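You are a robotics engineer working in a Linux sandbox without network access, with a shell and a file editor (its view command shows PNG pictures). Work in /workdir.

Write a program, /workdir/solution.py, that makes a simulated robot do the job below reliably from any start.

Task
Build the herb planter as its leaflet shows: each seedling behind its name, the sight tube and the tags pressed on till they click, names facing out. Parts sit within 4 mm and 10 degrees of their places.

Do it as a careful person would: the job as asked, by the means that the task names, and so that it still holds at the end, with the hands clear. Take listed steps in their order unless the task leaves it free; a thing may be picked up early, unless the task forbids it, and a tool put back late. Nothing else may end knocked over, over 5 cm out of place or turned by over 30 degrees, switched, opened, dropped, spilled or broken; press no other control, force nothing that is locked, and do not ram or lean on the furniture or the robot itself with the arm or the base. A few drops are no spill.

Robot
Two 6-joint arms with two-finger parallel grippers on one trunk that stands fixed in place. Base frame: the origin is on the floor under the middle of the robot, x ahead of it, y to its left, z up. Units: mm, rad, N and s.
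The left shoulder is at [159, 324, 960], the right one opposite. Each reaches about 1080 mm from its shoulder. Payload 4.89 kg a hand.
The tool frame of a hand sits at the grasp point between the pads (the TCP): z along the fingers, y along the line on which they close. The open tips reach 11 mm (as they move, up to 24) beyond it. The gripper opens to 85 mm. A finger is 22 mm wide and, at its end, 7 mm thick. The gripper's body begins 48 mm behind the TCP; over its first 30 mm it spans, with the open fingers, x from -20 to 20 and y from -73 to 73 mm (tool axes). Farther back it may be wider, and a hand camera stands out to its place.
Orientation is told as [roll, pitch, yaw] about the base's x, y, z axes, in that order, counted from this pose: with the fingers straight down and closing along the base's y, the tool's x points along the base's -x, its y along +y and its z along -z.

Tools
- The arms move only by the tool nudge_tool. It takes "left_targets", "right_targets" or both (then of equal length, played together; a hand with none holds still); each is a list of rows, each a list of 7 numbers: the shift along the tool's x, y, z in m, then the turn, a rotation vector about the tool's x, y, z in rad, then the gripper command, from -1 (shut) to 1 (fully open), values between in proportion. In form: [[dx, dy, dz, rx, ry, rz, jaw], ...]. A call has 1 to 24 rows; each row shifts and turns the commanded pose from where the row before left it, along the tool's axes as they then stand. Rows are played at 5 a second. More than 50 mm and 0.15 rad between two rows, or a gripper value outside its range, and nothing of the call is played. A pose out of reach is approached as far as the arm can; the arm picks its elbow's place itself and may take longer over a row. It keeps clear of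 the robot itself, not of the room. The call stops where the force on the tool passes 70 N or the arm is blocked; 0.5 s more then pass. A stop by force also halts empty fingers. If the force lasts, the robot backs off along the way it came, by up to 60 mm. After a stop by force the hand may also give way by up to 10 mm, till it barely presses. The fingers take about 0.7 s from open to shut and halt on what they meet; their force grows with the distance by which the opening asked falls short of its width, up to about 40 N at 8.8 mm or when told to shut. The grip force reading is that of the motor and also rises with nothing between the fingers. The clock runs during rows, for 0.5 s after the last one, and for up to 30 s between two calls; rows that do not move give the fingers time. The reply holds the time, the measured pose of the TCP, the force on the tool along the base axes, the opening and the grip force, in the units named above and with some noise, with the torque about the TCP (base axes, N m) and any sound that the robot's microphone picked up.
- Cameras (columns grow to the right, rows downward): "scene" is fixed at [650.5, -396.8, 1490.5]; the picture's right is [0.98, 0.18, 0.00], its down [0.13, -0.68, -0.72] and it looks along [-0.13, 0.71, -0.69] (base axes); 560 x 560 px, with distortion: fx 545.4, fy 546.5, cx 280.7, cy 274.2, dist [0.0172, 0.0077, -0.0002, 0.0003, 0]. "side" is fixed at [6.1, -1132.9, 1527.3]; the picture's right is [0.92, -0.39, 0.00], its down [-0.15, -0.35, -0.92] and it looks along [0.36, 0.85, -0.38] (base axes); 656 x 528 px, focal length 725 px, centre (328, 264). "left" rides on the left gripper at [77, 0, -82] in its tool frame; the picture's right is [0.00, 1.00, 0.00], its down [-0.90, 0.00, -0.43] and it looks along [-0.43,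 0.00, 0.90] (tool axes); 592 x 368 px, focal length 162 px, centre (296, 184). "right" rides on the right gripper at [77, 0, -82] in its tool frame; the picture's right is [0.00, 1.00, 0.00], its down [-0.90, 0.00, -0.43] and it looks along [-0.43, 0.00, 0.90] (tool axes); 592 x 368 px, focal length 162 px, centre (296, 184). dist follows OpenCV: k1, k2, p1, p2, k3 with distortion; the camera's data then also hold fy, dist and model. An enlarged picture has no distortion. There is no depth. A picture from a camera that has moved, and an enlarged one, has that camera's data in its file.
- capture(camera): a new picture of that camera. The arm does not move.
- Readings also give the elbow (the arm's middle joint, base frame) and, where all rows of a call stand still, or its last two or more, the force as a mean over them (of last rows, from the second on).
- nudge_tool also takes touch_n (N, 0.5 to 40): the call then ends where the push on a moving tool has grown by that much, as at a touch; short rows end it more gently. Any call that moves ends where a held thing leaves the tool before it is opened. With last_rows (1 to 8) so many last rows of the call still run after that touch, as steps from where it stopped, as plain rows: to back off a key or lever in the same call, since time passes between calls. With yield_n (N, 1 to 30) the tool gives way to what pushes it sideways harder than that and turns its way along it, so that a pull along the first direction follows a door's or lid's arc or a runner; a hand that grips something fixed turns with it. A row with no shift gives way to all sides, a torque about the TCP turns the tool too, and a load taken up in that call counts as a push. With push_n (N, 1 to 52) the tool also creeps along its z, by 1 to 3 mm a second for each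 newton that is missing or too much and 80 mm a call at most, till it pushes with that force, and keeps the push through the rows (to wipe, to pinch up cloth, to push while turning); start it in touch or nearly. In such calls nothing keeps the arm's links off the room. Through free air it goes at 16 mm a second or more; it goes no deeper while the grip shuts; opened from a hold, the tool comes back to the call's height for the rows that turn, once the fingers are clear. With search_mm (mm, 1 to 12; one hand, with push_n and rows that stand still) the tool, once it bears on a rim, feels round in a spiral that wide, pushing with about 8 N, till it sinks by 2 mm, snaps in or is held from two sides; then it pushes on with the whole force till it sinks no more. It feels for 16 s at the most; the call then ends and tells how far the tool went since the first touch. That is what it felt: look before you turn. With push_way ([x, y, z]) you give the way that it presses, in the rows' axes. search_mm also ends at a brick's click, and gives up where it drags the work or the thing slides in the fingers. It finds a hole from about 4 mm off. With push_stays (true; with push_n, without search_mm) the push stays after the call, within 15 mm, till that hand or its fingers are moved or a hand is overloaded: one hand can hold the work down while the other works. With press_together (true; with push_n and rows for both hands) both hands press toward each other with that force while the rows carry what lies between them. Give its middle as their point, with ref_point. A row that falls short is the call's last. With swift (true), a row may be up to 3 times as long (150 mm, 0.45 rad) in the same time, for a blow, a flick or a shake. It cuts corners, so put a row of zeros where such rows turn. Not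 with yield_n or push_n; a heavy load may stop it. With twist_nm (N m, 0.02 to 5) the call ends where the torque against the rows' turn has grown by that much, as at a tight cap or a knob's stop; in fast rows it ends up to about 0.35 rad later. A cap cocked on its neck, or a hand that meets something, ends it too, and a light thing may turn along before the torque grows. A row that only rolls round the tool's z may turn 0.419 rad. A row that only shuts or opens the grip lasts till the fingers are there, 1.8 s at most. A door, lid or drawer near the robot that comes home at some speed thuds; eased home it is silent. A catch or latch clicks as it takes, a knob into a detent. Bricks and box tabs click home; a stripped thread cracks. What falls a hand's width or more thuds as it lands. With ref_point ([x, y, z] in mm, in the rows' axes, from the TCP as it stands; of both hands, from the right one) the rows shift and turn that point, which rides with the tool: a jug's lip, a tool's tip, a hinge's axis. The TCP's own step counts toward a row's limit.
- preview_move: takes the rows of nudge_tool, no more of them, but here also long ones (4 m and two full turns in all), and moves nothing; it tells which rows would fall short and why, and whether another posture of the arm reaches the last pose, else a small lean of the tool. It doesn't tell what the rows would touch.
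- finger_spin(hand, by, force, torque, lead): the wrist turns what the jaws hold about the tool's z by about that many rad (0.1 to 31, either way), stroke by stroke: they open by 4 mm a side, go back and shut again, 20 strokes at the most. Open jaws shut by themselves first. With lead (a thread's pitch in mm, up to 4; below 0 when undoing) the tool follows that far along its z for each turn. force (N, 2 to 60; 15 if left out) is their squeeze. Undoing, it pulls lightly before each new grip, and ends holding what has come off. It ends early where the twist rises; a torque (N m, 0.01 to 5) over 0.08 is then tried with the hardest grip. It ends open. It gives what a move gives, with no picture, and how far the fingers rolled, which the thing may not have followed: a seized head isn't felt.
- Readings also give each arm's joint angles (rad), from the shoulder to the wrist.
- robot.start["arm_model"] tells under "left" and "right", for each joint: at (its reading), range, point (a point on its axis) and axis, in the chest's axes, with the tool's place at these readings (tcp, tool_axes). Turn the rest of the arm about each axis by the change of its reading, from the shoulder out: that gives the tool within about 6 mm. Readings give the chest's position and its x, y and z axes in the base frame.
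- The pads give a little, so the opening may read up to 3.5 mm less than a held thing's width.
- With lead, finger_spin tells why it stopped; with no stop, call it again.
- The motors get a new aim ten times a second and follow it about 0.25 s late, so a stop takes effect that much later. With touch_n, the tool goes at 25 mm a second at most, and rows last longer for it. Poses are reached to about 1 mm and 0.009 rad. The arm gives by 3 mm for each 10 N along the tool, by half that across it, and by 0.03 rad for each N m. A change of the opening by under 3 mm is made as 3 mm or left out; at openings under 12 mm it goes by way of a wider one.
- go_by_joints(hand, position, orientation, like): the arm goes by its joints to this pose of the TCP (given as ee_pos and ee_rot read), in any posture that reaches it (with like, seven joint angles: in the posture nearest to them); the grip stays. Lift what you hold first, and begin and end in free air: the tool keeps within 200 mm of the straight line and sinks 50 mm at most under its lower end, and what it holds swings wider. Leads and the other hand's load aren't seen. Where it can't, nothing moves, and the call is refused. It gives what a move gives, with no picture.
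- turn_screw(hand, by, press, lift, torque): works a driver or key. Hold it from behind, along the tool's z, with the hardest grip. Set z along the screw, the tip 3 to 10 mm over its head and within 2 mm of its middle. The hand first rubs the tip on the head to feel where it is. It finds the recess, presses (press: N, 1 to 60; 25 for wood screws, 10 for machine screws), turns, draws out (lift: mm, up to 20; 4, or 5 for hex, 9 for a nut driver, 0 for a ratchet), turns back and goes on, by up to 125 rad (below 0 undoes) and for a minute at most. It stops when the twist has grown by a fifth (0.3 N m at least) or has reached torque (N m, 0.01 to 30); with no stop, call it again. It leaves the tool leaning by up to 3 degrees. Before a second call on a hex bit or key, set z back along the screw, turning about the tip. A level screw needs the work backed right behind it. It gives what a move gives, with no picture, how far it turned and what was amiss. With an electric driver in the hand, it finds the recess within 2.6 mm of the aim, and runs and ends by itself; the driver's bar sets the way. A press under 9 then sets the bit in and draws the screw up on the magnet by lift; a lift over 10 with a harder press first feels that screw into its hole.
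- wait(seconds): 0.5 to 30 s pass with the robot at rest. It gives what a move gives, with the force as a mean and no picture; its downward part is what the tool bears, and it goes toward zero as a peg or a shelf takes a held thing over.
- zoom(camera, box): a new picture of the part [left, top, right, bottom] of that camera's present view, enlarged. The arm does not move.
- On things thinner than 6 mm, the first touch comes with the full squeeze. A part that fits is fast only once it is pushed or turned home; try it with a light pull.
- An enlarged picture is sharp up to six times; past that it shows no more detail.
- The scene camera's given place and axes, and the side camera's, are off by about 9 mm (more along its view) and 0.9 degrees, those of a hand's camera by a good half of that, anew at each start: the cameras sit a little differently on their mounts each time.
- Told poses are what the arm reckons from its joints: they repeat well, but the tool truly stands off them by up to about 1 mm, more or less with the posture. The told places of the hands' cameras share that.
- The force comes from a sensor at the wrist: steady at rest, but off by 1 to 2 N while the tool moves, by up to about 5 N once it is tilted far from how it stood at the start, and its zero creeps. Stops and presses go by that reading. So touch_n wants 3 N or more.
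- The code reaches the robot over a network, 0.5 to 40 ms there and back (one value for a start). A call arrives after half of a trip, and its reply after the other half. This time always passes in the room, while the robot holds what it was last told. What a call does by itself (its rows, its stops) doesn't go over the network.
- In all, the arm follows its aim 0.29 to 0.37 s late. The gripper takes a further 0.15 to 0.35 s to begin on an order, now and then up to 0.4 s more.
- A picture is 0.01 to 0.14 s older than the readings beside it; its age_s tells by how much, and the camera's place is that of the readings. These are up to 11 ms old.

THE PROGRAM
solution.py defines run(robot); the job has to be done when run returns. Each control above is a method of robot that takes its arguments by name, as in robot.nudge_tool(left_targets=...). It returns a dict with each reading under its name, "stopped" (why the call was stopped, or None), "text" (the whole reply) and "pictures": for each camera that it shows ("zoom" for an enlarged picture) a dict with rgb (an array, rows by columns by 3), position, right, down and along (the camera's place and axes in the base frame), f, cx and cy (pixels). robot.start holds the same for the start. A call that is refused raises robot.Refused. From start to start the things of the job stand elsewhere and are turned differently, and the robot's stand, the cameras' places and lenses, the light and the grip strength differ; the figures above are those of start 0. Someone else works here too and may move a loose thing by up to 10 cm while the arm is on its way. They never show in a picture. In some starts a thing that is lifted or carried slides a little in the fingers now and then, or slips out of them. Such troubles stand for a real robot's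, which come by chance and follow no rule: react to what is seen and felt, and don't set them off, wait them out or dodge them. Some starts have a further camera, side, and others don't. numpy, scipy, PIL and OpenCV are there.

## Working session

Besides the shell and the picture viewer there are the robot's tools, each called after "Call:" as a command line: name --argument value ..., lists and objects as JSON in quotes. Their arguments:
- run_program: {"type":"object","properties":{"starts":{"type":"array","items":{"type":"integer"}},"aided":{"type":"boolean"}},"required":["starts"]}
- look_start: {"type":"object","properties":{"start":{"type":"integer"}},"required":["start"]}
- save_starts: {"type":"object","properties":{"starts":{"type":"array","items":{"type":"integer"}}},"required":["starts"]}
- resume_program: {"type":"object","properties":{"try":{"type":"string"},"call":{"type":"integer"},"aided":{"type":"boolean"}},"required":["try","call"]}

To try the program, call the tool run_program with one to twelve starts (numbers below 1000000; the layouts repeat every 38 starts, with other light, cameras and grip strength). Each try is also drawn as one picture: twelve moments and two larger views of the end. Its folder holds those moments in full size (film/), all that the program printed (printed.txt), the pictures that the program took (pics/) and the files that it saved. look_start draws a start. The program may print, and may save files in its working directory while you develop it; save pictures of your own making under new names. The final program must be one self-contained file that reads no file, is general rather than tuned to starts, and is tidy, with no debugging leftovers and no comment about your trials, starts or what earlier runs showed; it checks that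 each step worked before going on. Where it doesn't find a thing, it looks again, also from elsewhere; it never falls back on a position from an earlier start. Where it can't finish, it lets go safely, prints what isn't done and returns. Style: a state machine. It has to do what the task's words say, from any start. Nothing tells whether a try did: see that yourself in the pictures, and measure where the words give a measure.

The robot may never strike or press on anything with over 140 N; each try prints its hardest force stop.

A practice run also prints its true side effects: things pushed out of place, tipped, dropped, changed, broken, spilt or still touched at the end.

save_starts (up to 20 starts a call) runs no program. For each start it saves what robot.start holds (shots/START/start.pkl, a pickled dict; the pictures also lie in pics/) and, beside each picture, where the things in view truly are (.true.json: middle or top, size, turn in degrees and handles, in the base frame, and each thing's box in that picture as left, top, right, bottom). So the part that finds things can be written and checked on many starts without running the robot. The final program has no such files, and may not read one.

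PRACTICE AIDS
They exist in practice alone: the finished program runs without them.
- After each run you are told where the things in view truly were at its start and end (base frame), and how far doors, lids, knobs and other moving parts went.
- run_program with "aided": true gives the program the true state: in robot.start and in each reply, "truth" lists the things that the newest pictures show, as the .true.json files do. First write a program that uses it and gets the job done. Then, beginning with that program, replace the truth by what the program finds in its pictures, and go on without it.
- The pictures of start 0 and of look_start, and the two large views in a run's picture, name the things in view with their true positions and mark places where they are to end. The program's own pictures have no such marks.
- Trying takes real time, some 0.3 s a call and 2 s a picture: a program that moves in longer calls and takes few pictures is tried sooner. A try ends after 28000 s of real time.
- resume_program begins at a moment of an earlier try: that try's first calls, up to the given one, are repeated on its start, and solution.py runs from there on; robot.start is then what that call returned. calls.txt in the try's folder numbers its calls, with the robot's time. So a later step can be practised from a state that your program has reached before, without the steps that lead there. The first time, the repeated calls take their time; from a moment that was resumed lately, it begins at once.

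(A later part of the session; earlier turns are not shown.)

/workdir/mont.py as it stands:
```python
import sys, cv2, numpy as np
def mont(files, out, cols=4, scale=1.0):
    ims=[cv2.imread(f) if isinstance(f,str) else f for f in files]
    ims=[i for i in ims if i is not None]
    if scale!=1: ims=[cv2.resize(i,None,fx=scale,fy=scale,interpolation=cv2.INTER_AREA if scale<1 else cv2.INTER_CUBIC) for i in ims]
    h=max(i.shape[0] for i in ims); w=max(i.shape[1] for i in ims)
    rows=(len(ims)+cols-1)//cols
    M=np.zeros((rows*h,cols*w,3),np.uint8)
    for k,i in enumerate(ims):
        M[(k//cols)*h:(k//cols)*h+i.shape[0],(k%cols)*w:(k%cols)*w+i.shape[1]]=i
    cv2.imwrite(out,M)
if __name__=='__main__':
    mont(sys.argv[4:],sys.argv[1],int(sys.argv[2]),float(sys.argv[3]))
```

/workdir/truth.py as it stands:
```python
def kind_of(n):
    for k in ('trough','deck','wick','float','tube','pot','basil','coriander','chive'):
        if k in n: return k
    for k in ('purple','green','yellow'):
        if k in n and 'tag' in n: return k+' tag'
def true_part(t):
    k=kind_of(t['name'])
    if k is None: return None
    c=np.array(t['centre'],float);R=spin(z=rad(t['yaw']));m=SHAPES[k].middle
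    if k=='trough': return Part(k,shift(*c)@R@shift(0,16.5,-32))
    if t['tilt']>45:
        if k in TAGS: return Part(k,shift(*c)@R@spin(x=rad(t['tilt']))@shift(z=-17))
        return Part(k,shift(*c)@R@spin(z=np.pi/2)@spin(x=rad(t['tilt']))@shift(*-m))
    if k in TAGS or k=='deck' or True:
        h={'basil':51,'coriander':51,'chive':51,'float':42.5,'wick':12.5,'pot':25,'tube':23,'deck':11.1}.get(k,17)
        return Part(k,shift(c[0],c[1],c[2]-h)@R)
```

Call:
run_program --starts '[114,115,116,117,118,119,120,121,122,123,124,125]'

```text
start 114: the program ran to its end; ended at 1100 s after 826 calls; force stops 0; side effects: none; picture: runs/031_start114/film.png
truly, at the start (base frame, mm): planter trough middle [756.0, 346.0, 772.0], turned 93.0 degrees; planter deck middle [627.0, 276.0, 751.0], turned -98.0 degrees; felt wick middle [521.0, 595.0, 753.0], turned -142.0 degrees; herb pot middle [835.0, 606.0, 765.0], turned 171.0 degrees; basil seedling middle [646.0, 74.0, 791.0], turned -60.0 degrees; felt wick middle [461.0, 223.0, 753.0], turned 7.0 degrees; herb pot middle [590.0, 589.0, 765.0], turned 0.0 degrees; coriander seedling middle [786.0, 147.0, 791.0], turned -67.0 degrees; felt wick middle [622.0, 514.0, 753.0], turned 158.0 degrees; herb pot middle [519.0, 443.0, 765.0], turned 56.0 degrees; chive seedling middle [853.0, 2.0, 791.0], turned -90.0 degrees; water float middle [759.0, 558.0, 783.0], turned 3.0 degrees; purple name tag middle [498.0, 99.0, 748.0], turned 96.0 degrees; green name tag middle [558.0, 69.0, 748.0], turned 73.0 degrees; yellow name tag middle [500.0, 290.0, 757.0], turned -93.0 degrees; sight tube middle [610.0, 447.0, 763.0], turned -74.0 degrees
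truly, at the end (base frame, mm): planter trough middle [756.0, 346.0, 772.0], turned 93.0 degrees; planter deck middle [740.0, 345.0, 809.0], turned 93.0 degrees; felt wick middle [737.0, 383.0, 760.0], turned 173.0 degrees; herb pot middle [738.0, 383.0, 798.0], turned -80.0 degrees; basil seedling middle [745.0, 251.0, 828.0], turned -57.0 degrees; felt wick middle [746.0, 251.0, 760.0], turned 26.0 degrees; herb pot middle [742.0, 317.0, 798.0], turned -87.0 degrees; coriander seedling middle [742.0, 316.0, 828.0], turned -124.0 degrees; felt wick middle [742.0, 317.0, 760.0], turned 71.0 degrees; herb pot middle [746.0, 252.0, 798.0], turned 44.0 degrees; chive seedling middle [738.0, 384.0, 828.0], turned 48.0 degrees; water float middle [734.0, 447.0, 790.0], turned -40.0 degrees; purple name tag middle [800.0, 255.0, 767.0], turned 94.0 degrees; green name tag middle [796.0, 321.0, 767.0], turned 94.0 degrees; yellow name tag middle [793.0, 386.0, 767.0], turned 93.0 degrees; sight tube middle [734.0, 447.0, 835.0], turned 4.0 degrees
176 s: the wick is in place
231 s: the wick is in place
323 s: the wick is in place
370 s: the float is in place
424 s: the deck is in place
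468 s: the tube is in place
512 s: the pot is in place
558 s: the pot is in place
641 s: the pot is in place
683 s: the basil is in place
728 s: the coriander is in place
774 s: the chive is in place
887 s: the purple tag is in place
987 s: the green tag is in place
1092 s: the yellow tag is in place
1092 s: the planter is built

start 115: the program ran to its end; ended at 1063 s after 819 calls; force stops 0; side effects: none; picture: runs/031_start115/film.png
truly, at the start (base frame, mm): planter trough middle [681.0, 295.0, 772.0], turned -90.0 degrees; planter deck middle [561.0, 253.0, 751.0], turned -88.0 degrees; felt wick middle [470.0, 382.0, 753.0], turned 87.0 degrees; herb pot middle [808.0, 577.0, 765.0], turned -179.0 degrees; basil seedling middle [600.0, -23.0, 791.0], turned -76.0 degrees; felt wick middle [516.0, 427.0, 753.0], turned 150.0 degrees; herb pot middle [665.0, 515.0, 765.0], turned 134.0 degrees; coriander seedling middle [650.0, 46.0, 791.0], turned -78.0 degrees; felt wick middle [507.0, 494.0, 753.0], turned 63.0 degrees; herb pot middle [658.0, 614.0, 765.0], turned 26.0 degrees; chive seedling middle [721.0, 52.0, 791.0], turned -77.0 degrees; water float middle [761.0, 345.0, 783.0], turned -2.0 degrees; purple name tag middle [482.0, 127.0, 748.0], turned 69.0 degrees; green name tag middle [549.0, 15.0, 757.0], turned -86.0 degrees; yellow name tag middle [483.0, 306.0, 748.0], turned -11.0 degrees; sight tube middle [451.0, 466.0, 753.0], turned 113.0 degrees
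truly, at the end (base frame, mm): planter trough middle [681.0, 295.0, 772.0], turned -90.0 degrees; planter deck middle [698.0, 294.0, 809.0], turned -90.0 degrees; felt wick middle [697.0, 389.0, 760.0], turned 98.0 degrees; herb pot middle [698.0, 321.0, 798.0], turned -58.0 degrees; basil seedling middle [699.0, 388.0, 828.0], turned -1.0 degrees; felt wick middle [697.0, 323.0, 760.0], turned 113.0 degrees; herb pot middle [698.0, 388.0, 798.0], turned 89.0 degrees; coriander seedling middle [699.0, 321.0, 828.0], turned 11.0 degrees; felt wick middle [697.0, 257.0, 760.0], turned 28.0 degrees; herb pot middle [697.0, 256.0, 798.0], turned -81.0 degrees; chive seedling middle [698.0, 255.0, 828.0], turned 177.0 degrees; water float middle [697.0, 192.0, 790.0], turned -16.0 degrees; purple name tag middle [642.0, 389.0, 767.0], turned -90.0 degrees; green name tag middle [642.0, 323.0, 767.0], turned -90.0 degrees; yellow name tag middle [642.0, 257.0, 767.0], turned -90.0 degrees; sight tube middle [698.0, 192.0, 835.0], turned 127.0 degrees
174 s: the wick is in place
225 s: the wick is in place
277 s: the wick is in place
324 s: the float is in place
373 s: the deck is in place
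490 s: the tube is in place
534 s: the pot is in place
581 s: the pot is in place
663 s: the pot is in place
708 s: the basil is in place
754 s: the coriander is in place
800 s: the chive is in place
906 s: the purple tag is in place
962 s: the green tag is in place
1055 s: the yellow tag is in place
1055 s: the planter is built

start 116: the program ran to its end; ended at 1345 s after 949 calls; force stops 0; side effects: none; picture: runs/031_start116/film.png
truly, at the start (base frame, mm): planter trough middle [665.0, 374.0, 772.0], turned -88.0 degrees; planter deck middle [517.0, 331.0, 751.0], turned -86.0 degrees; felt wick middle [412.0, 448.0, 753.0], turned -104.0 degrees; herb pot middle [572.0, 623.0, 765.0], turned -179.0 degrees; basil seedling middle [616.0, 151.0, 791.0], turned -103.0 degrees; felt wick middle [598.0, 562.0, 753.0], turned -25.0 degrees; herb pot middle [876.0, 626.0, 765.0], turned 86.0 degrees; coriander seedling middle [698.0, 193.0, 791.0], turned -70.0 degrees; felt wick middle [352.0, 185.0, 753.0], turned 152.0 degrees; herb pot middle [499.0, 512.0, 765.0], turned 10.0 degrees; chive seedling middle [771.0, 90.0, 791.0], turned 93.0 degrees; water float middle [397.0, 601.0, 783.0], turned 106.0 degrees; purple name tag middle [426.0, 214.0, 757.0], turned -78.0 degrees; green name tag middle [477.0, 101.0, 757.0], turned -65.0 degrees; yellow name tag middle [432.0, 279.0, 748.0], turned 20.0 degrees; sight tube middle [422.0, 522.0, 763.0], turned -102.0 degrees
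truly, at the end (base frame, mm): planter trough middle [665.0, 374.0, 772.0], turned -88.0 degrees; planter deck middle [682.0, 375.0, 809.0], turned -88.0 degrees; felt wick middle [678.0, 469.0, 760.0], turned -81.0 degrees; herb pot middle [681.0, 402.0, 798.0], turned 167.0 degrees; basil seedling middle [679.0, 468.0, 828.0], turned -87.0 degrees; felt wick middle [683.0, 336.0, 760.0], turned -81.0 degrees; herb pot middle [683.0, 336.0, 798.0], turned -102.0 degrees; coriander seedling middle [681.0, 402.0, 828.0], turned 22.0 degrees; felt wick middle [681.0, 402.0, 760.0], turned 160.0 degrees; herb pot middle [679.0, 468.0, 798.0], turned 11.0 degrees; chive seedling middle [683.0, 336.0, 828.0], turned 50.0 degrees; water float middle [685.0, 273.0, 790.0], turned 59.0 degrees; purple name tag middle [624.0, 467.0, 767.0], turned -88.0 degrees; green name tag middle [626.0, 401.0, 767.0], turned -88.0 degrees; yellow name tag middle [628.0, 335.0, 767.0], turned -88.0 degrees; sight tube middle [685.0, 273.0, 835.0], turned 140.0 degrees
186 s: the wick is in place
244 s: the wick is in place
300 s: the wick is in place
358 s: the float is in place
410 s: the deck is in place
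459 s: the tube is in place
504 s: the pot is in place
550 s: the pot is in place
662 s: setback in carry: the pot slipped
775 s: setback in set_down: the pot didn't stay where it was put
937 s: the pot is in place
982 s: the basil is in place
1032 s: the coriander is in place
1075 s: the chive is in place
1134 s: the purple tag is in place
1194 s: the green tag is in place
1303 s: the yellow tag is in place
1338 s: the planter is built

start 117: the program ran to its end; ended at 1066 s after 786 calls; force stops 0; side effects: none; picture: runs/031_start117/film.png
truly, at the start (base frame, mm): planter trough middle [655.0, 296.0, 772.0], turned -89.0 degrees; planter deck middle [546.0, 272.0, 751.0], turned -88.0 degrees; felt wick middle [435.0, 108.0, 753.0], turned -140.0 degrees; herb pot middle [661.0, 578.0, 765.0], turned -92.0 degrees; basil seedling middle [607.0, -17.0, 791.0], turned -101.0 degrees; felt wick middle [548.0, 500.0, 753.0], turned 136.0 degrees; herb pot middle [614.0, 502.0, 765.0], turned -111.0 degrees; coriander seedling middle [623.0, 64.0, 791.0], turned 97.0 degrees; felt wick middle [401.0, 349.0, 753.0], turned 58.0 degrees; herb pot middle [446.0, 411.0, 765.0], turned 83.0 degrees; chive seedling middle [696.0, 0.0, 791.0], turned 14.0 degrees; water float middle [365.0, 403.0, 783.0], turned 1.0 degrees; purple name tag middle [452.0, 166.0, 757.0], turned -61.0 degrees; green name tag middle [481.0, 46.0, 748.0], turned 25.0 degrees; yellow name tag middle [437.0, 282.0, 748.0], turned -16.0 degrees; sight tube middle [468.0, 502.0, 753.0], turned -117.0 degrees
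truly, at the end (base frame, mm): planter trough middle [654.0, 297.0, 772.0], turned -89.0 degrees; planter deck middle [671.0, 297.0, 809.0], turned -89.0 degrees; felt wick middle [669.0, 390.0, 760.0], turned -82.0 degrees; herb pot middle [672.0, 259.0, 798.0], turned 179.0 degrees; basil seedling middle [670.0, 392.0, 828.0], turned -40.0 degrees; felt wick middle [672.0, 259.0, 760.0], turned 115.0 degrees; herb pot middle [670.0, 325.0, 798.0], turned -125.0 degrees; coriander seedling middle [671.0, 326.0, 828.0], turned -172.0 degrees; felt wick middle [671.0, 325.0, 760.0], turned -1.0 degrees; herb pot middle [669.0, 392.0, 798.0], turned 54.0 degrees; chive seedling middle [673.0, 259.0, 828.0], turned -75.0 degrees; water float middle [673.0, 195.0, 790.0], turned -29.0 degrees; purple name tag middle [614.0, 390.0, 767.0], turned -89.0 degrees; green name tag middle [615.0, 324.0, 767.0], turned -89.0 degrees; yellow name tag middle [617.0, 258.0, 767.0], turned -89.0 degrees; sight tube middle [673.0, 195.0, 835.0], turned 180.0 degrees
183 s: the wick is in place
236 s: the wick is in place
290 s: the wick is in place
341 s: the float is in place
391 s: the deck is in place
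480 s: the tube is in place
526 s: the pot is in place
571 s: the pot is in place
616 s: the pot is in place
663 s: the basil is in place
712 s: the coriander is in place
759 s: the chive is in place
823 s: the purple tag is in place
961 s: the green tag is in place
1058 s: the yellow tag is in place
1058 s: the planter is built

start 118: the program ran to its end; ended at 1113 s after 849 calls; force stops 0; side effects: none; picture: runs/031_start118/film.png
truly, at the start (base frame, mm): planter trough middle [619.0, 378.0, 772.0], turned -90.0 degrees; planter deck middle [519.0, 395.0, 751.0], turned -90.0 degrees; felt wick middle [452.0, 511.0, 753.0], turned -114.0 degrees; herb pot middle [747.0, 646.0, 765.0], turned 32.0 degrees; basil seedling middle [609.0, 146.0, 791.0], turned -82.0 degrees; felt wick middle [446.0, 454.0, 753.0], turned 79.0 degrees; herb pot middle [546.0, 648.0, 765.0], turned 31.0 degrees; coriander seedling middle [682.0, 183.0, 791.0], turned -81.0 degrees; felt wick middle [436.0, 260.0, 753.0], turned -17.0 degrees; herb pot middle [651.0, 626.0, 765.0], turned -120.0 degrees; chive seedling middle [696.0, 81.0, 791.0], turned -90.0 degrees; water float middle [394.0, 469.0, 783.0], turned 99.0 degrees; purple name tag middle [409.0, 187.0, 748.0], turned -18.0 degrees; green name tag middle [530.0, 195.0, 757.0], turned -61.0 degrees; yellow name tag middle [441.0, 375.0, 748.0], turned 2.0 degrees; sight tube middle [447.0, 598.0, 753.0], turned -63.0 degrees
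truly, at the end (base frame, mm): planter trough middle [620.0, 380.0, 772.0], turned -90.0 degrees; planter deck middle [637.0, 379.0, 809.0], turned -90.0 degrees; felt wick middle [637.0, 342.0, 760.0], turned -127.0 degrees; herb pot middle [636.0, 341.0, 798.0], turned -59.0 degrees; basil seedling middle [638.0, 472.0, 828.0], turned -22.0 degrees; felt wick middle [637.0, 474.0, 760.0], turned 96.0 degrees; herb pot middle [638.0, 472.0, 798.0], turned 15.0 degrees; coriander seedling middle [638.0, 408.0, 828.0], turned -21.0 degrees; felt wick middle [637.0, 408.0, 760.0], turned -23.0 degrees; herb pot middle [637.0, 407.0, 798.0], turned -135.0 degrees; chive seedling middle [636.0, 342.0, 828.0], turned -91.0 degrees; water float middle [636.0, 277.0, 790.0], turned 69.0 degrees; purple name tag middle [582.0, 474.0, 767.0], turned -90.0 degrees; green name tag middle [582.0, 408.0, 767.0], turned -90.0 degrees; yellow name tag middle [581.0, 342.0, 767.0], turned -90.0 degrees; sight tube middle [636.0, 277.0, 835.0], turned 42.0 degrees
139 s: setback in grasp: the wick isn't between the fingers
259 s: the wick is in place
309 s: the wick is in place
359 s: the wick is in place
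407 s: the float is in place
464 s: the deck is in place
550 s: the tube is in place
596 s: the pot is in place
639 s: the pot is in place
684 s: the pot is in place
730 s: the basil is in place
775 s: the coriander is in place
820 s: the chive is in place
948 s: the purple tag is in place
1002 s: the green tag is in place
1104 s: the yellow tag is in place
1104 s: the planter is built

start 119: the program ran to its end; ended at 1085 s after 811 calls; force stops 0; side effects: none; picture: runs/031_start119/film.png
truly, at the start (base frame, mm): planter trough middle [626.0, 384.0, 772.0], turned -88.0 degrees; planter deck middle [519.0, 345.0, 751.0], turned -90.0 degrees; felt wick middle [600.0, 639.0, 753.0], turned -175.0 degrees; herb pot middle [760.0, 598.0, 765.0], turned -19.0 degrees; basil seedling middle [592.0, 38.0, 791.0], turned -156.0 degrees; felt wick middle [415.0, 93.0, 753.0], turned -92.0 degrees; herb pot middle [680.0, 573.0, 765.0], turned -90.0 degrees; coriander seedling middle [660.0, 155.0, 791.0], turned -101.0 degrees; felt wick middle [394.0, 515.0, 753.0], turned 169.0 degrees; herb pot middle [536.0, 608.0, 765.0], turned 67.0 degrees; chive seedling middle [589.0, 165.0, 791.0], turned -102.0 degrees; water float middle [457.0, 601.0, 783.0], turned 164.0 degrees; purple name tag middle [453.0, 220.0, 757.0], turned -110.0 degrees; green name tag middle [517.0, 106.0, 757.0], turned -116.0 degrees; yellow name tag middle [407.0, 305.0, 748.0], turned -130.0 degrees; sight tube middle [493.0, 523.0, 753.0], turned -35.0 degrees
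truly, at the end (base frame, mm): planter trough middle [626.0, 384.0, 772.0], turned -88.0 degrees; planter deck middle [642.0, 384.0, 809.0], turned -88.0 degrees; felt wick middle [643.0, 346.0, 760.0], turned -110.0 degrees; herb pot middle [644.0, 346.0, 798.0], turned -134.0 degrees; basil seedling middle [641.0, 477.0, 828.0], turned -69.0 degrees; felt wick middle [640.0, 478.0, 760.0], turned -132.0 degrees; herb pot middle [640.0, 477.0, 798.0], turned -89.0 degrees; coriander seedling middle [642.0, 412.0, 828.0], turned -40.0 degrees; felt wick middle [641.0, 412.0, 760.0], turned 118.0 degrees; herb pot middle [642.0, 412.0, 798.0], turned 54.0 degrees; chive seedling middle [643.0, 347.0, 828.0], turned -71.0 degrees; water float middle [645.0, 282.0, 790.0], turned 121.0 degrees; purple name tag middle [584.0, 477.0, 767.0], turned -89.0 degrees; green name tag middle [587.0, 411.0, 767.0], turned -88.0 degrees; yellow name tag middle [589.0, 345.0, 767.0], turned -88.0 degrees; sight tube middle [645.0, 282.0, 835.0], turned 168.0 degrees
216 s: the wick is in place
269 s: the wick is in place
360 s: the wick is in place
410 s: the float is in place
460 s: the deck is in place
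548 s: the tube is in place
595 s: the pot is in place
639 s: the pot is in place
686 s: the pot is in place
734 s: the basil is in place
782 s: the coriander is in place
828 s: the chive is in place
885 s: the purple tag is in place
946 s: the green tag is in place
1076 s: the yellow tag is in place
1076 s: the planter is built

start 120: the program ran to its end; ended at 1227 s after 888 calls; force stops 0; side effects: none; picture: runs/031_start120/film.png
truly, at the start (base frame, mm): planter trough middle [757.0, 317.0, 772.0], turned -89.0 degrees; planter deck middle [598.0, 301.0, 751.0], turned -85.0 degrees; felt wick middle [578.0, 624.0, 753.0], turned -25.0 degrees; herb pot middle [745.0, 653.0, 765.0], turned 21.0 degrees; basil seedling middle [565.0, 45.0, 791.0], turned 37.0 degrees; felt wick middle [519.0, 523.0, 753.0], turned -46.0 degrees; herb pot middle [784.0, 558.0, 765.0], turned -110.0 degrees; coriander seedling middle [750.0, 134.0, 791.0], turned -76.0 degrees; felt wick middle [519.0, 631.0, 753.0], turned 16.0 degrees; herb pot middle [669.0, 506.0, 765.0], turned 39.0 degrees; chive seedling middle [822.0, 124.0, 791.0], turned 51.0 degrees; water float middle [573.0, 533.0, 783.0], turned 24.0 degrees; purple name tag middle [648.0, 118.0, 757.0], turned -83.0 degrees; green name tag middle [705.0, 60.0, 757.0], turned -95.0 degrees; yellow name tag middle [521.0, 300.0, 757.0], turned -110.0 degrees; sight tube middle [503.0, 429.0, 753.0], turned 83.0 degrees
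truly, at the end (base frame, mm): planter trough middle [758.0, 317.0, 772.0], turned -89.0 degrees; planter deck middle [774.0, 318.0, 809.0], turned -89.0 degrees; felt wick middle [775.0, 279.0, 760.0], turned -100.0 degrees; herb pot middle [774.0, 279.0, 798.0], turned -105.0 degrees; basil seedling middle [774.0, 412.0, 828.0], turned 98.0 degrees; felt wick middle [773.0, 411.0, 760.0], turned -151.0 degrees; herb pot middle [775.0, 346.0, 798.0], turned -111.0 degrees; coriander seedling middle [775.0, 347.0, 828.0], turned 30.0 degrees; felt wick middle [774.0, 345.0, 760.0], turned -61.0 degrees; herb pot middle [774.0, 411.0, 798.0], turned 10.0 degrees; chive seedling middle [775.0, 279.0, 828.0], turned -54.0 degrees; water float middle [775.0, 215.0, 790.0], turned -6.0 degrees; purple name tag middle [718.0, 410.0, 767.0], turned -89.0 degrees; green name tag middle [719.0, 344.0, 767.0], turned -89.0 degrees; yellow name tag middle [720.0, 278.0, 767.0], turned -89.0 degrees; sight tube middle [776.0, 216.0, 835.0], turned 31.0 degrees
222 s: the wick is in place
280 s: the wick is in place
334 s: the wick is in place
384 s: the float is in place
440 s: the deck is in place
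464 s: setback in carry: no clear way
688 s: the tube is in place
732 s: the pot is in place
746 s: setback in grasp: the pot isn't between the fingers
854 s: the pot is in place
901 s: the pot is in place
945 s: the basil is in place
993 s: the coriander is in place
1041 s: the chive is in place
1104 s: the purple tag is in place
1163 s: the green tag is in place
1219 s: the yellow tag is in place
1219 s: the planter is built

start 121: the program ran to its end; ended at 2187 s after 1501 calls; force stops 0; side effects: none; picture: runs/031_start121/film.png
truly, at the start (base frame, mm): planter trough middle [673.0, 305.0, 772.0], turned -88.0 degrees; planter deck middle [569.0, 295.0, 751.0], turned -90.0 degrees; felt wick middle [485.0, 356.0, 753.0], turned 10.0 degrees; herb pot middle [615.0, 516.0, 765.0], turned 107.0 degrees; basil seedling middle [644.0, 62.0, 791.0], turned 169.0 degrees; felt wick middle [763.0, 289.0, 753.0], turned 100.0 degrees; herb pot middle [459.0, 487.0, 765.0], turned 175.0 degrees; coriander seedling middle [708.0, 103.0, 791.0], turned -75.0 degrees; felt wick middle [467.0, 403.0, 753.0], turned -53.0 degrees; herb pot middle [451.0, 571.0, 765.0], turned 85.0 degrees; chive seedling middle [614.0, -23.0, 791.0], turned -81.0 degrees; water float middle [636.0, 585.0, 783.0], turned -22.0 degrees; purple name tag middle [489.0, 120.0, 748.0], turned 99.0 degrees; green name tag middle [549.0, 120.0, 757.0], turned -72.0 degrees; yellow name tag middle [472.0, 257.0, 748.0], turned -151.0 degrees; sight tube middle [526.0, 499.0, 763.0], turned -102.0 degrees
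truly, at the end (base frame, mm): planter trough middle [674.0, 305.0, 772.0], turned -88.0 degrees; planter deck middle [569.0, 295.0, 751.0], turned -90.0 degrees; felt wick middle [485.0, 356.0, 753.0], turned 10.0 degrees; herb pot middle [615.0, 516.0, 765.0], turned 107.0 degrees; basil seedling middle [644.0, 62.0, 791.0], turned 169.0 degrees; felt wick middle [687.0, 400.0, 760.0], turned 114.0 degrees; herb pot middle [459.0, 487.0, 765.0], turned 175.0 degrees; coriander seedling middle [708.0, 103.0, 791.0], turned -75.0 degrees; felt wick middle [467.0, 403.0, 753.0], turned -53.0 degrees; herb pot middle [451.0, 571.0, 765.0], turned 85.0 degrees; chive seedling middle [614.0, -23.0, 791.0], turned -81.0 degrees; water float middle [636.0, 585.0, 783.0], turned -22.0 degrees; purple name tag middle [489.0, 120.0, 748.0], turned 99.0 degrees; green name tag middle [549.0, 120.0, 757.0], turned -72.0 degrees; yellow name tag middle [472.0, 257.0, 748.0], turned -151.0 degrees; sight tube middle [526.0, 499.0, 763.0], turned -102.0 degrees
101 s: setback in survey: the pictures don't agree
361 s: setback in approach: the wick isn't where it was
701 s: the wick is in place
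926 s: setback in approach: the wick isn't where it was
1112 s: setback in search_closely: no wick in sight
1292 s: setback in search_closely: no wick in sight
1469 s: setback in search_closely: no wick in sight
1649 s: setback in search_closely: no wick in sight
1830 s: setback in search_closely: no wick in sight
2002 s: setback in search_closely: no wick in sight
2179 s: setback in search_closely: no wick in sight
2179 s: not done: wick, wick, float, deck, tube, pot, pot, pot, basil, coriander, chive, purple tag, green tag, yellow tag

start 122: the program ran to its end; ended at 1049 s after 800 calls; force stops 0; side effects: none; picture: runs/031_start122/film.png
truly, at the start (base frame, mm): planter trough middle [681.0, 295.0, 772.0], turned -90.0 degrees; planter deck middle [569.0, 306.0, 751.0], turned -89.0 degrees; felt wick middle [463.0, 515.0, 753.0], turned -75.0 degrees; herb pot middle [829.0, 574.0, 765.0], turned 73.0 degrees; basil seedling middle [595.0, 40.0, 791.0], turned -108.0 degrees; felt wick middle [765.0, 349.0, 753.0], turned 144.0 degrees; herb pot middle [741.0, 476.0, 765.0], turned 179.0 degrees; coriander seedling middle [686.0, 93.0, 791.0], turned -99.0 degrees; felt wick middle [502.0, 183.0, 753.0], turned -59.0 degrees; herb pot middle [615.0, 549.0, 765.0], turned -85.0 degrees; chive seedling middle [757.0, -10.0, 791.0], turned -90.0 degrees; water float middle [485.0, 456.0, 783.0], turned 159.0 degrees; purple name tag middle [458.0, 111.0, 748.0], turned 169.0 degrees; green name tag middle [504.0, 40.0, 757.0], turned -68.0 degrees; yellow name tag middle [497.0, 272.0, 748.0], turned -92.0 degrees; sight tube middle [526.0, 541.0, 763.0], turned -121.0 degrees
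truly, at the end (base frame, mm): planter trough middle [680.0, 295.0, 772.0], turned -90.0 degrees; planter deck middle [697.0, 296.0, 809.0], turned -90.0 degrees; felt wick middle [697.0, 324.0, 760.0], turned -134.0 degrees; herb pot middle [697.0, 259.0, 798.0], turned -31.0 degrees; basil seedling middle [695.0, 390.0, 828.0], turned -47.0 degrees; felt wick middle [697.0, 257.0, 760.0], turned 147.0 degrees; herb pot middle [695.0, 389.0, 798.0], turned 147.0 degrees; coriander seedling middle [697.0, 324.0, 828.0], turned -8.0 degrees; felt wick middle [697.0, 389.0, 760.0], turned -13.0 degrees; herb pot middle [697.0, 324.0, 798.0], turned -100.0 degrees; chive seedling middle [697.0, 258.0, 828.0], turned -179.0 degrees; water float middle [696.0, 193.0, 790.0], turned 129.0 degrees; purple name tag middle [642.0, 389.0, 767.0], turned -90.0 degrees; green name tag middle [642.0, 323.0, 767.0], turned -90.0 degrees; yellow name tag middle [642.0, 257.0, 767.0], turned -90.0 degrees; sight tube middle [697.0, 194.0, 835.0], turned 133.0 degrees
177 s: the wick is in place
231 s: the wick is in place
280 s: the wick is in place
328 s: the float is in place
382 s: the deck is in place
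427 s: the tube is in place
470 s: the pot is in place
513 s: the pot is in place
593 s: the pot is in place
636 s: the basil is in place
682 s: the coriander is in place
728 s: the chive is in place
829 s: the purple tag is in place
884 s: the green tag is in place
1009 s: the yellow tag is in place
1042 s: the planter is built

start 123: the program ran to its end; ended at 941 s after 704 calls; force stops 0; side effects: none; picture: runs/031_start123/film.png
truly, at the start (base frame, mm): planter trough middle [641.0, 365.0, 772.0], turned -90.0 degrees; planter deck middle [518.0, 320.0, 751.0], turned -86.0 degrees; felt wick middle [426.0, 648.0, 753.0], turned 111.0 degrees; herb pot middle [656.0, 626.0, 765.0], turned -97.0 degrees; basil seedling middle [566.0, 125.0, 791.0], turned 161.0 degrees; felt wick middle [388.0, 44.0, 753.0], turned -90.0 degrees; herb pot middle [835.0, 597.0, 765.0], turned 110.0 degrees; coriander seedling middle [698.0, 128.0, 791.0], turned -56.0 degrees; felt wick middle [413.0, 415.0, 753.0], turned -19.0 degrees; herb pot middle [638.0, 548.0, 765.0], turned -76.0 degrees; chive seedling middle [610.0, 43.0, 791.0], turned -76.0 degrees; water float middle [495.0, 603.0, 783.0], turned -167.0 degrees; purple name tag middle [433.0, 136.0, 757.0], turned -66.0 degrees; green name tag middle [487.0, 85.0, 757.0], turned -70.0 degrees; yellow name tag middle [397.0, 242.0, 757.0], turned -123.0 degrees; sight tube middle [542.0, 573.0, 753.0], turned -97.0 degrees
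truly, at the end (base frame, mm): planter trough middle [641.0, 365.0, 772.0], turned -90.0 degrees; planter deck middle [658.0, 365.0, 809.0], turned -90.0 degrees; felt wick middle [658.0, 327.0, 760.0], turned 68.0 degrees; herb pot middle [658.0, 393.0, 798.0], turned -121.0 degrees; basil seedling middle [658.0, 460.0, 828.0], turned -104.0 degrees; felt wick middle [657.0, 393.0, 760.0], turned -22.0 degrees; herb pot middle [659.0, 328.0, 798.0], turned 21.0 degrees; coriander seedling middle [658.0, 393.0, 828.0], turned 4.0 degrees; felt wick middle [657.0, 459.0, 760.0], turned -3.0 degrees; herb pot middle [658.0, 459.0, 798.0], turned -106.0 degrees; chive seedling middle [659.0, 327.0, 828.0], turned -46.0 degrees; water float middle [658.0, 263.0, 790.0], turned 133.0 degrees; purple name tag middle [602.0, 458.0, 767.0], turned -90.0 degrees; green name tag middle [603.0, 392.0, 767.0], turned -89.0 degrees; yellow name tag middle [603.0, 326.0, 767.0], turned -90.0 degrees; sight tube middle [659.0, 263.0, 835.0], turned 46.0 degrees
179 s: the wick is in place
235 s: the wick is in place
292 s: the wick is in place
342 s: the float is in place
392 s: the deck is in place
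475 s: the tube is in place
520 s: the pot is in place
564 s: the pot is in place
622 s: the pot is in place
666 s: the basil is in place
712 s: the coriander is in place
758 s: the chive is in place
816 s: the purple tag is in place
874 s: the green tag is in place
933 s: the yellow tag is in place
933 s: the planter is built

start 124: the program ran to its end; ended at 1103 s after 822 calls; force stops 0; side effects: none; picture: runs/031_start124/film.png
truly, at the start (base frame, mm): planter trough middle [738.0, 289.0, 772.0], turned -92.0 degrees; planter deck middle [631.0, 297.0, 751.0], turned -90.0 degrees; felt wick middle [488.0, 475.0, 753.0], turned -168.0 degrees; herb pot middle [722.0, 578.0, 765.0], turned -91.0 degrees; basil seedling middle [584.0, 0.0, 791.0], turned -69.0 degrees; felt wick middle [656.0, 482.0, 753.0], turned -119.0 degrees; herb pot middle [776.0, 498.0, 765.0], turned -115.0 degrees; coriander seedling middle [757.0, 83.0, 791.0], turned 32.0 degrees; felt wick middle [488.0, 205.0, 753.0], turned 170.0 degrees; herb pot middle [615.0, 580.0, 765.0], turned 30.0 degrees; chive seedling middle [861.0, 22.0, 791.0], turned -77.0 degrees; water float middle [547.0, 424.0, 783.0], turned -77.0 degrees; purple name tag middle [555.0, 186.0, 748.0], turned 39.0 degrees; green name tag middle [682.0, 45.0, 748.0], turned -103.0 degrees; yellow name tag middle [522.0, 278.0, 748.0], turned -133.0 degrees; sight tube middle [602.0, 479.0, 753.0], turned 1.0 degrees
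truly, at the end (base frame, mm): planter trough middle [738.0, 289.0, 772.0], turned -92.0 degrees; planter deck middle [754.0, 288.0, 809.0], turned -92.0 degrees; felt wick middle [756.0, 316.0, 760.0], turned 150.0 degrees; herb pot middle [754.0, 250.0, 798.0], turned 178.0 degrees; basil seedling middle [757.0, 382.0, 828.0], turned -10.0 degrees; felt wick middle [753.0, 250.0, 760.0], turned -135.0 degrees; herb pot middle [757.0, 382.0, 798.0], turned 169.0 degrees; coriander seedling middle [756.0, 317.0, 828.0], turned 121.0 degrees; felt wick middle [758.0, 382.0, 760.0], turned -146.0 degrees; herb pot middle [756.0, 316.0, 798.0], turned -1.0 degrees; chive seedling middle [755.0, 249.0, 828.0], turned 177.0 degrees; water float middle [751.0, 186.0, 790.0], turned -95.0 degrees; purple name tag middle [703.0, 384.0, 767.0], turned -92.0 degrees; green name tag middle [701.0, 318.0, 767.0], turned -92.0 degrees; yellow name tag middle [699.0, 252.0, 767.0], turned -92.0 degrees; sight tube middle [751.0, 186.0, 835.0], turned -36.0 degrees
182 s: the wick is in place
237 s: the wick is in place
288 s: the wick is in place
337 s: the float is in place
387 s: the deck is in place
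514 s: the tube is in place
563 s: the pot is in place
607 s: the pot is in place
652 s: the pot is in place
696 s: the basil is in place
744 s: the coriander is in place
790 s: the chive is in place
899 s: the purple tag is in place
998 s: the green tag is in place
1094 s: the yellow tag is in place
1094 s: the planter is built

start 125: the program ran to its end; ended at 1103 s after 821 calls; force stops 0; side effects: none; picture: runs/031_start125/film.png
truly, at the start (base frame, mm): planter trough middle [663.0, 385.0, 772.0], turned -95.0 degrees; planter deck middle [534.0, 401.0, 751.0], turned -86.0 degrees; felt wick middle [579.0, 690.0, 753.0], turned -51.0 degrees; herb pot middle [653.0, 670.0, 765.0], turned -78.0 degrees; basil seedling middle [559.0, 95.0, 791.0], turned -100.0 degrees; felt wick middle [429.0, 468.0, 753.0], turned -70.0 degrees; herb pot middle [667.0, 578.0, 765.0], turned -70.0 degrees; coriander seedling middle [700.0, 182.0, 791.0], turned -84.0 degrees; felt wick middle [512.0, 637.0, 753.0], turned 136.0 degrees; herb pot middle [578.0, 583.0, 765.0], turned 104.0 degrees; chive seedling middle [764.0, 123.0, 791.0], turned -93.0 degrees; water float middle [396.0, 410.0, 783.0], turned -96.0 degrees; purple name tag middle [414.0, 271.0, 748.0], turned 102.0 degrees; green name tag middle [469.0, 141.0, 748.0], turned 15.0 degrees; yellow name tag middle [449.0, 347.0, 748.0], turned 129.0 degrees; sight tube middle [418.0, 588.0, 763.0], turned -120.0 degrees
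truly, at the end (base frame, mm): planter trough middle [663.0, 386.0, 772.0], turned -95.0 degrees; planter deck middle [679.0, 384.0, 809.0], turned -95.0 degrees; felt wick middle [676.0, 346.0, 760.0], turned -128.0 degrees; herb pot middle [676.0, 347.0, 798.0], turned -158.0 degrees; basil seedling middle [688.0, 478.0, 828.0], turned -15.0 degrees; felt wick middle [688.0, 478.0, 760.0], turned -58.0 degrees; herb pot middle [683.0, 412.0, 798.0], turned -76.0 degrees; coriander seedling middle [683.0, 412.0, 828.0], turned -29.0 degrees; felt wick middle [682.0, 412.0, 760.0], turned 85.0 degrees; herb pot middle [688.0, 479.0, 798.0], turned 98.0 degrees; chive seedling middle [676.0, 347.0, 828.0], turned -68.0 degrees; water float middle [669.0, 282.0, 790.0], turned -116.0 degrees; purple name tag middle [633.0, 483.0, 767.0], turned -95.0 degrees; green name tag middle [627.0, 417.0, 767.0], turned -95.0 degrees; yellow name tag middle [621.0, 351.0, 767.0], turned -95.0 degrees; sight tube middle [670.0, 283.0, 835.0], turned 115.0 degrees
182 s: the wick is in place
237 s: the wick is in place
292 s: the wick is in place
341 s: the float is in place
392 s: the deck is in place
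439 s: the tube is in place
485 s: the pot is in place
529 s: the pot is in place
574 s: the pot is in place
619 s: the basil is in place
666 s: the coriander is in place
712 s: the chive is in place
854 s: the purple tag is in place
995 s: the green tag is in place
1095 s: the yellow tag is in place
1095 s: the planter is built
```

```bash
cd /workdir; ls runs/031_start121 | head; ls runs/031_start121/pics | head -30; ls runs/031_start121/pics | wc -l; cat show.py; cat dev.py
```

```text
calls.txt
film
film.png
pics
printed.txt
solution.py
000_left.json
000_left.png
000_right.json
000_right.png
000_scene.json
000_scene.png
000_side.json
000_side.png
005_left.json
005_left.png
008_left.json
008_left.png
011_left.json
011_left.png
018_zoom.json
018_zoom.png
025_zoom.json
025_zoom.png
032_zoom.json
032_zoom.png
039_zoom.json
039_zoom.png
046_zoom.json
046_zoom.png
053_zoom.json
053_zoom.png
060_zoom.json
060_zoom.png
067_zoom.json
067_zoom.png
498
# python3 show.py RUN i j k ... [cols=3] [scale=1] [raw]: pictures with the known parts drawn
import glob,pickle,sys
for f in sorted(glob.glob('src/[a-g]_*.py')): exec(open(f).read())
exec(open('truth.py').read())
from mont import mont
def load(d):
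    return pickle.load(open(d+'/meta.pkl','rb'))
def view_of(d,M,i,cam=None):
    m=M[i]
    if cam is None: cam=Camera();cam.mount=m['mount'];cam.white=m['white']
    return View({**m['pic'],'rgb':cv2.imread(d+'/p%03d.png'%i)[...,::-1]},cam,m['width'])
def parts_of(m):
    ps=[Part(k,T) for k,T in m['parts']]
    if m['held'] is not None and m['part'] is not None: ps[m['part']].pose=m['tool']@m['held']
    return ps
def draw(view,parts,text='',sp=1.5):
    im=np.ascontiguousarray(view.rgb[...,::-1].astype(np.uint8))
    for p in parts:
        if apply(inverse(view.pose),p.middle)[2]<20: continue
        for pts,n,c in outlines(view,p.shape,p.pose,sp,True,[q for q in parts if q is not p]):
            px=view.project(apply(p.pose,pts))[0]
            for u in px[view.shows(px)]: im[int(round(u[1])),int(round(u[0]))]=(255,0,255)
    cv2.putText(im,text,(4,16),0,.55,(255,255,0),1)
    return im
if __name__=='__main__':
    d=glob.glob('runs/'+sys.argv[1]+'*')[0] if not sys.argv[1].count('_') else 'runs/'+sys.argv[1].replace('_','_start');M=load(d);o=dict(a.split('=') for a in sys.argv[2:] if '=' in a)
    ims=[]
    for i in [int(a) for a in sys.argv[2:] if a.isdigit()]:
        ps=parts_of(M[i])
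        if 'raw' in sys.argv: ps=[]
        ims.append(draw(view_of(d,M,i),ps,'%d %s'%(i,M[i]['state'])))
    mont(ims,'v/a.png',int(o.get('cols',3)),float(o.get('scale',1)))
import pickle, time, traceback
LOG=None
def angle_between(a,b): return float(np.arccos(np.clip(np.dot(a,b),-1,1)))
def P(*a): print(*a,file=LOG,flush=True)
class Spy:
    """records everything that the robot returns"""
    def __init__(s,robot): s.r=robot;s.start=robot.start;s.Refused=robot.Refused;s.truth=[];s.n=0;s.pics=0;s.job=None;s.meta=[]
    def __getattr__(s,name):
        f=getattr(s.r,name)
        def call(**kw):
            r=f(**kw);s.n+=1
            if name in('capture','zoom'):
                s.truth=r.get('truth') or [];p=list(r['pictures'].values())[-1] if name=='capture' else r['pictures']['zoom'];j=s.job
                cv2.imwrite('p%03d.png'%s.pics,p['rgb'][...,::-1])
                s.meta.append(dict(pic={k:v for k,v in p.items() if k!='rgb'},width=j.arm.width,truth=s.truth,call=s.n,state=j.now,mount=j.camera.mount,white=j.camera.white,
                    parts=[(q.kind,q.pose) for q in j.parts],held=j.held,tool=j.arm.tool(),room=j.room and (j.room.front,j.room.left,j.room.level,j.room.leaflet),
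                    part=j.parts.index(j.move.part) if isinstance(j.move,Move) and j.move.part in j.parts else None,seated={STEPS.index(k):j.parts.index(q) for k,q in j.seated.items()}))
                s.pics+=1
            elif name=='nudge_tool':
                ex=[l for l in r['text'].split('\n') if l.startswith(('heard','the left','the right'))]
                if r['stopped'] or ex or 'push_n' in kw:
                    st=(r['stopped'] or '').replace('the force on the tool changed by as much as was asked','TOUCH').split(': ',1)[-1].split('; the comm')[0]
                    j=s.job;z=''
                    if j.held is not None and j.move.goal is not None:
                        T=shift(*r['left_ee_pos']);T[:3,:3]=Rotation.from_euler('xyz',r['left_ee_rot']).as_matrix()
                        z='off %s'%((T@TOOL_DOWN@j.held)[:3,3]-j.move.goal[:3,3]).round(1)
                    P('     #%d'%s.n,{k:v for k,v in kw.items() if k in('touch_n','push_n','search_mm')},st,ex,z,'F',r['left_contact_force'],'w',r['left_opening'])
            return r
        return call
def err(spy,part):
    c=[true_part(t) for t in spy.truth if kind_of(t['name'])==part.kind]
    if not c: return ''
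    q=min(c,key=lambda q:np.linalg.norm(q.middle-part.middle));s='err %s'%(part.middle-q.middle).round(1)
    if not part.shape.round or not part.upright: s+=' a%.1f'%np.degrees(angle_between(part.pose[:3,0 if part.upright else 2],q.pose[:3,0 if part.upright else 2]))
    return s
_track,_in_hand,_lettering=track,in_hand,lettering
def track(views,part,others,*a,**k):
    b=part.middle;ok=_track(views,part,others,*a,**k)
    if (len(views)==1 or not ok) and SPY.job.now!='inspect': P('     p%d track'%(SPY.pics-1),part.kind,'%.2f'%part.score,'moved',(part.middle-b).round(1),err(SPY,part))
    return ok
def in_hand(view,part,held,others):
    h=_in_hand(view,part,held,others)
    if h is None: P('     p%d in_hand NONE %.2f'%(SPY.pics-1,part.score),err(SPY,Part(part.kind,view.tool@held)))
    else: P('     p%d in_hand %.2f d'%(SPY.pics-1,part.score),(apply(h,part.shape.middle)-apply(held,part.shape.middle)).round(1),np.degrees(rotation_vector(h@inverse(held))).round(1),'y%.1f w%.1f'%(apply(h,part.shape.middle)[1],view.opening),err(SPY,Part(part.kind,view.tool@h)))
    return h
def lettering(view,tag,o):
    r=_lettering(view,tag,o);P('     lettering',r);return r
class DevJob(Job):
    now='start'
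    def report(s,text):
        P('** %.0f s'%s.arm.reading['time'],text)
        import sys
        e=sys.exc_info()[1]
        if e is not None and not isinstance(e,Setback): P(traceback.format_exc())
_next=Planner.next_move
def _nm(s,*a):
    t=time.process_time();m=_next(s,*a);t='cpu %.1f'%(time.process_time()-t)
    if isinstance(m,Move):
        G=m.part.pose@m.grasp;D=m.goal@m.grasp
        P('  plan #%d'%SPY.n,m.part.kind,m.part.middle[:2].round(),'final' if m.final else 'ROUGH' if m.rough else 'stage','tilt %.0f>%.0f open %.0f merit %.1f'%(np.degrees(np.arccos(min(1,-G[2,2]))),np.degrees(np.arccos(min(1,-D[2,2]))),m.opening,m.merit),t)
    elif m: P('  plan #%d shove %.0f'%(SPY.n,m.way),t)
    return m
Planner.next_move=_nm
_hidden=hidden
def hidden(view,part,others):
    h=_hidden(view,part,others)
    if SPY.job.now!='inspect': P('     hidden?',part.kind,h)
    return h
def _wrap(name):
    f=getattr(Job,name)
    def g(s,*a):
        s.now=name;r=f(s,*a)
        if name=='survey':
            P('  room',s.room.front,s.room.left,'%.1f'%s.room.level,s.room.leaflet[:2,3].round(1),'%.1f'%np.degrees(heading(s.room.leaflet[:3,0])),'mount',s.camera.mount[:3,3].round(1),(100*rotation_vector(s.camera.mount)).round(2),'missing',[k for k,v in s.missing.items() if v])
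        if name=='slide_leaflet': P('  leaflet at',(inverse(s.room.leaflet_home)@s.room.leaflet)[:2,3].round(1),'%.1f'%np.degrees(heading(s.room.leaflet[:3,0])),'way %.0f'%s.move.way)
        if name=='inspect' and hasattr(s,'inspected'): P('  inspect',' '.join(k[:4]+':'+''.join('+' if a else 'h' if h else '-' for a,h in v) for k,v in s.inspected))
        if name=='insert' and r==s.carry: P('** miss',s.step.kind)
        return r
    g.__name__=name;setattr(DevJob,name,g)
SNAP={}
def _choose(s):
    SNAP[SPY.n]=dict(parts=[(q.kind,q.pose) for q in s.parts],room=(s.room.front,s.room.left,s.room.level,s.room.leaflet),mount=s.camera.mount,white=s.camera.white,
        seated={STEPS.index(k):s.parts.index(q) for k,q in s.seated.items()},opening=s.arm.opening,home=s.room.leaflet_home)
    return Job.choose(s)
_choose.__name__='choose';DevJob.choose=_choose
def _park(s):
    import os
    if s.arm.reading['time']<1: return Job.park(s)
    d,n=open('/workdir/resume.txt').read().split();m=pickle.load(open('/workdir/runs/%s/snap.pkl'%d,'rb'))[int(n)];SPY.n=int(n)
    s.room=Room(*m['room'][:3]);s.room.leaflet=m['room'][3];s.room.leaflet_home=m.get('home',s.room.leaflet);s.parts[:]=[Part(*p) for p in m['parts']];s.trough=s.parts[0];s.planner=Planner(s.room,s.parts)
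    s.camera.mount,s.camera.white,s.arm.opening=m['mount'],m['white'],m['opening'];s.seated={STEPS[k]:s.parts[i] for k,i in m['seated'].items()}
    return s.choose
_park.__name__='park';DevJob.park=_park
_plug=plug_shows
def plug_shows(view,p,others):
    ok=_plug(view,p,others);SPY.job.now=='inspect' or P('     plug %.2f'%p.score,foliage([view],p).round(2),err(SPY,p));return ok
for _n in 'survey search approach grasp carry aim insert set_down release recover finish read_tag slide_leaflet put_back take_stock search_closely'.split(): _wrap(_n)
_ff=find_fallen
def find_fallen(views,room,kind,place,others,mi):
    t=time.process_time();p=_ff(views,room,kind,place,others,mi)
    P('  fallen? p%d..%d'%(SPY.pics-len(views),SPY.pics-1),kind,place[:2].round(),p and '%.2f at %s tilt %.0f %s'%(p.score,p.middle.round(),np.degrees(np.arccos(p.pose[2,2])),err(SPY,p)),'cpu %.0f'%(time.process_time()-t));return p
_fp=find_parts
_ex=examine
def examine(views,p,others):
    ok=_ex(views,p,others);P('  examine p%d'%(SPY.pics-1),p.kind,ok,'%.2f'%p.score,p.middle.round(),err(SPY,p));return ok
def find_parts(views,room,wanted,fixed,mi):
    r=_fp(views,room,wanted,fixed,mi);n=sum(wanted.values())
    P('  sweep',[k for k,v in wanted.items() if v] if n<6 else '%d of %d'%(len(r),n),[(p.kind,round(float(p.score),2),p.middle.round().tolist()) for p in r if n<6 or p.score<SURE])
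    return r
def run(robot):
    global LOG,SPY
    LOG=open('log.txt','w');SPY=Spy(robot);job=SPY.job=DevJob(SPY);t0=time.time()
    try: job.run()
    except Exception: P(traceback.format_exc());print('CRASH')
    pickle.dump(SNAP,open('snap.pkl','wb'));pickle.dump(SPY.meta,open('meta.pkl','wb'))
    print('done',len(job.seated),'real %.0f cpu %.0f'%(time.time()-t0,time.process_time()))
```

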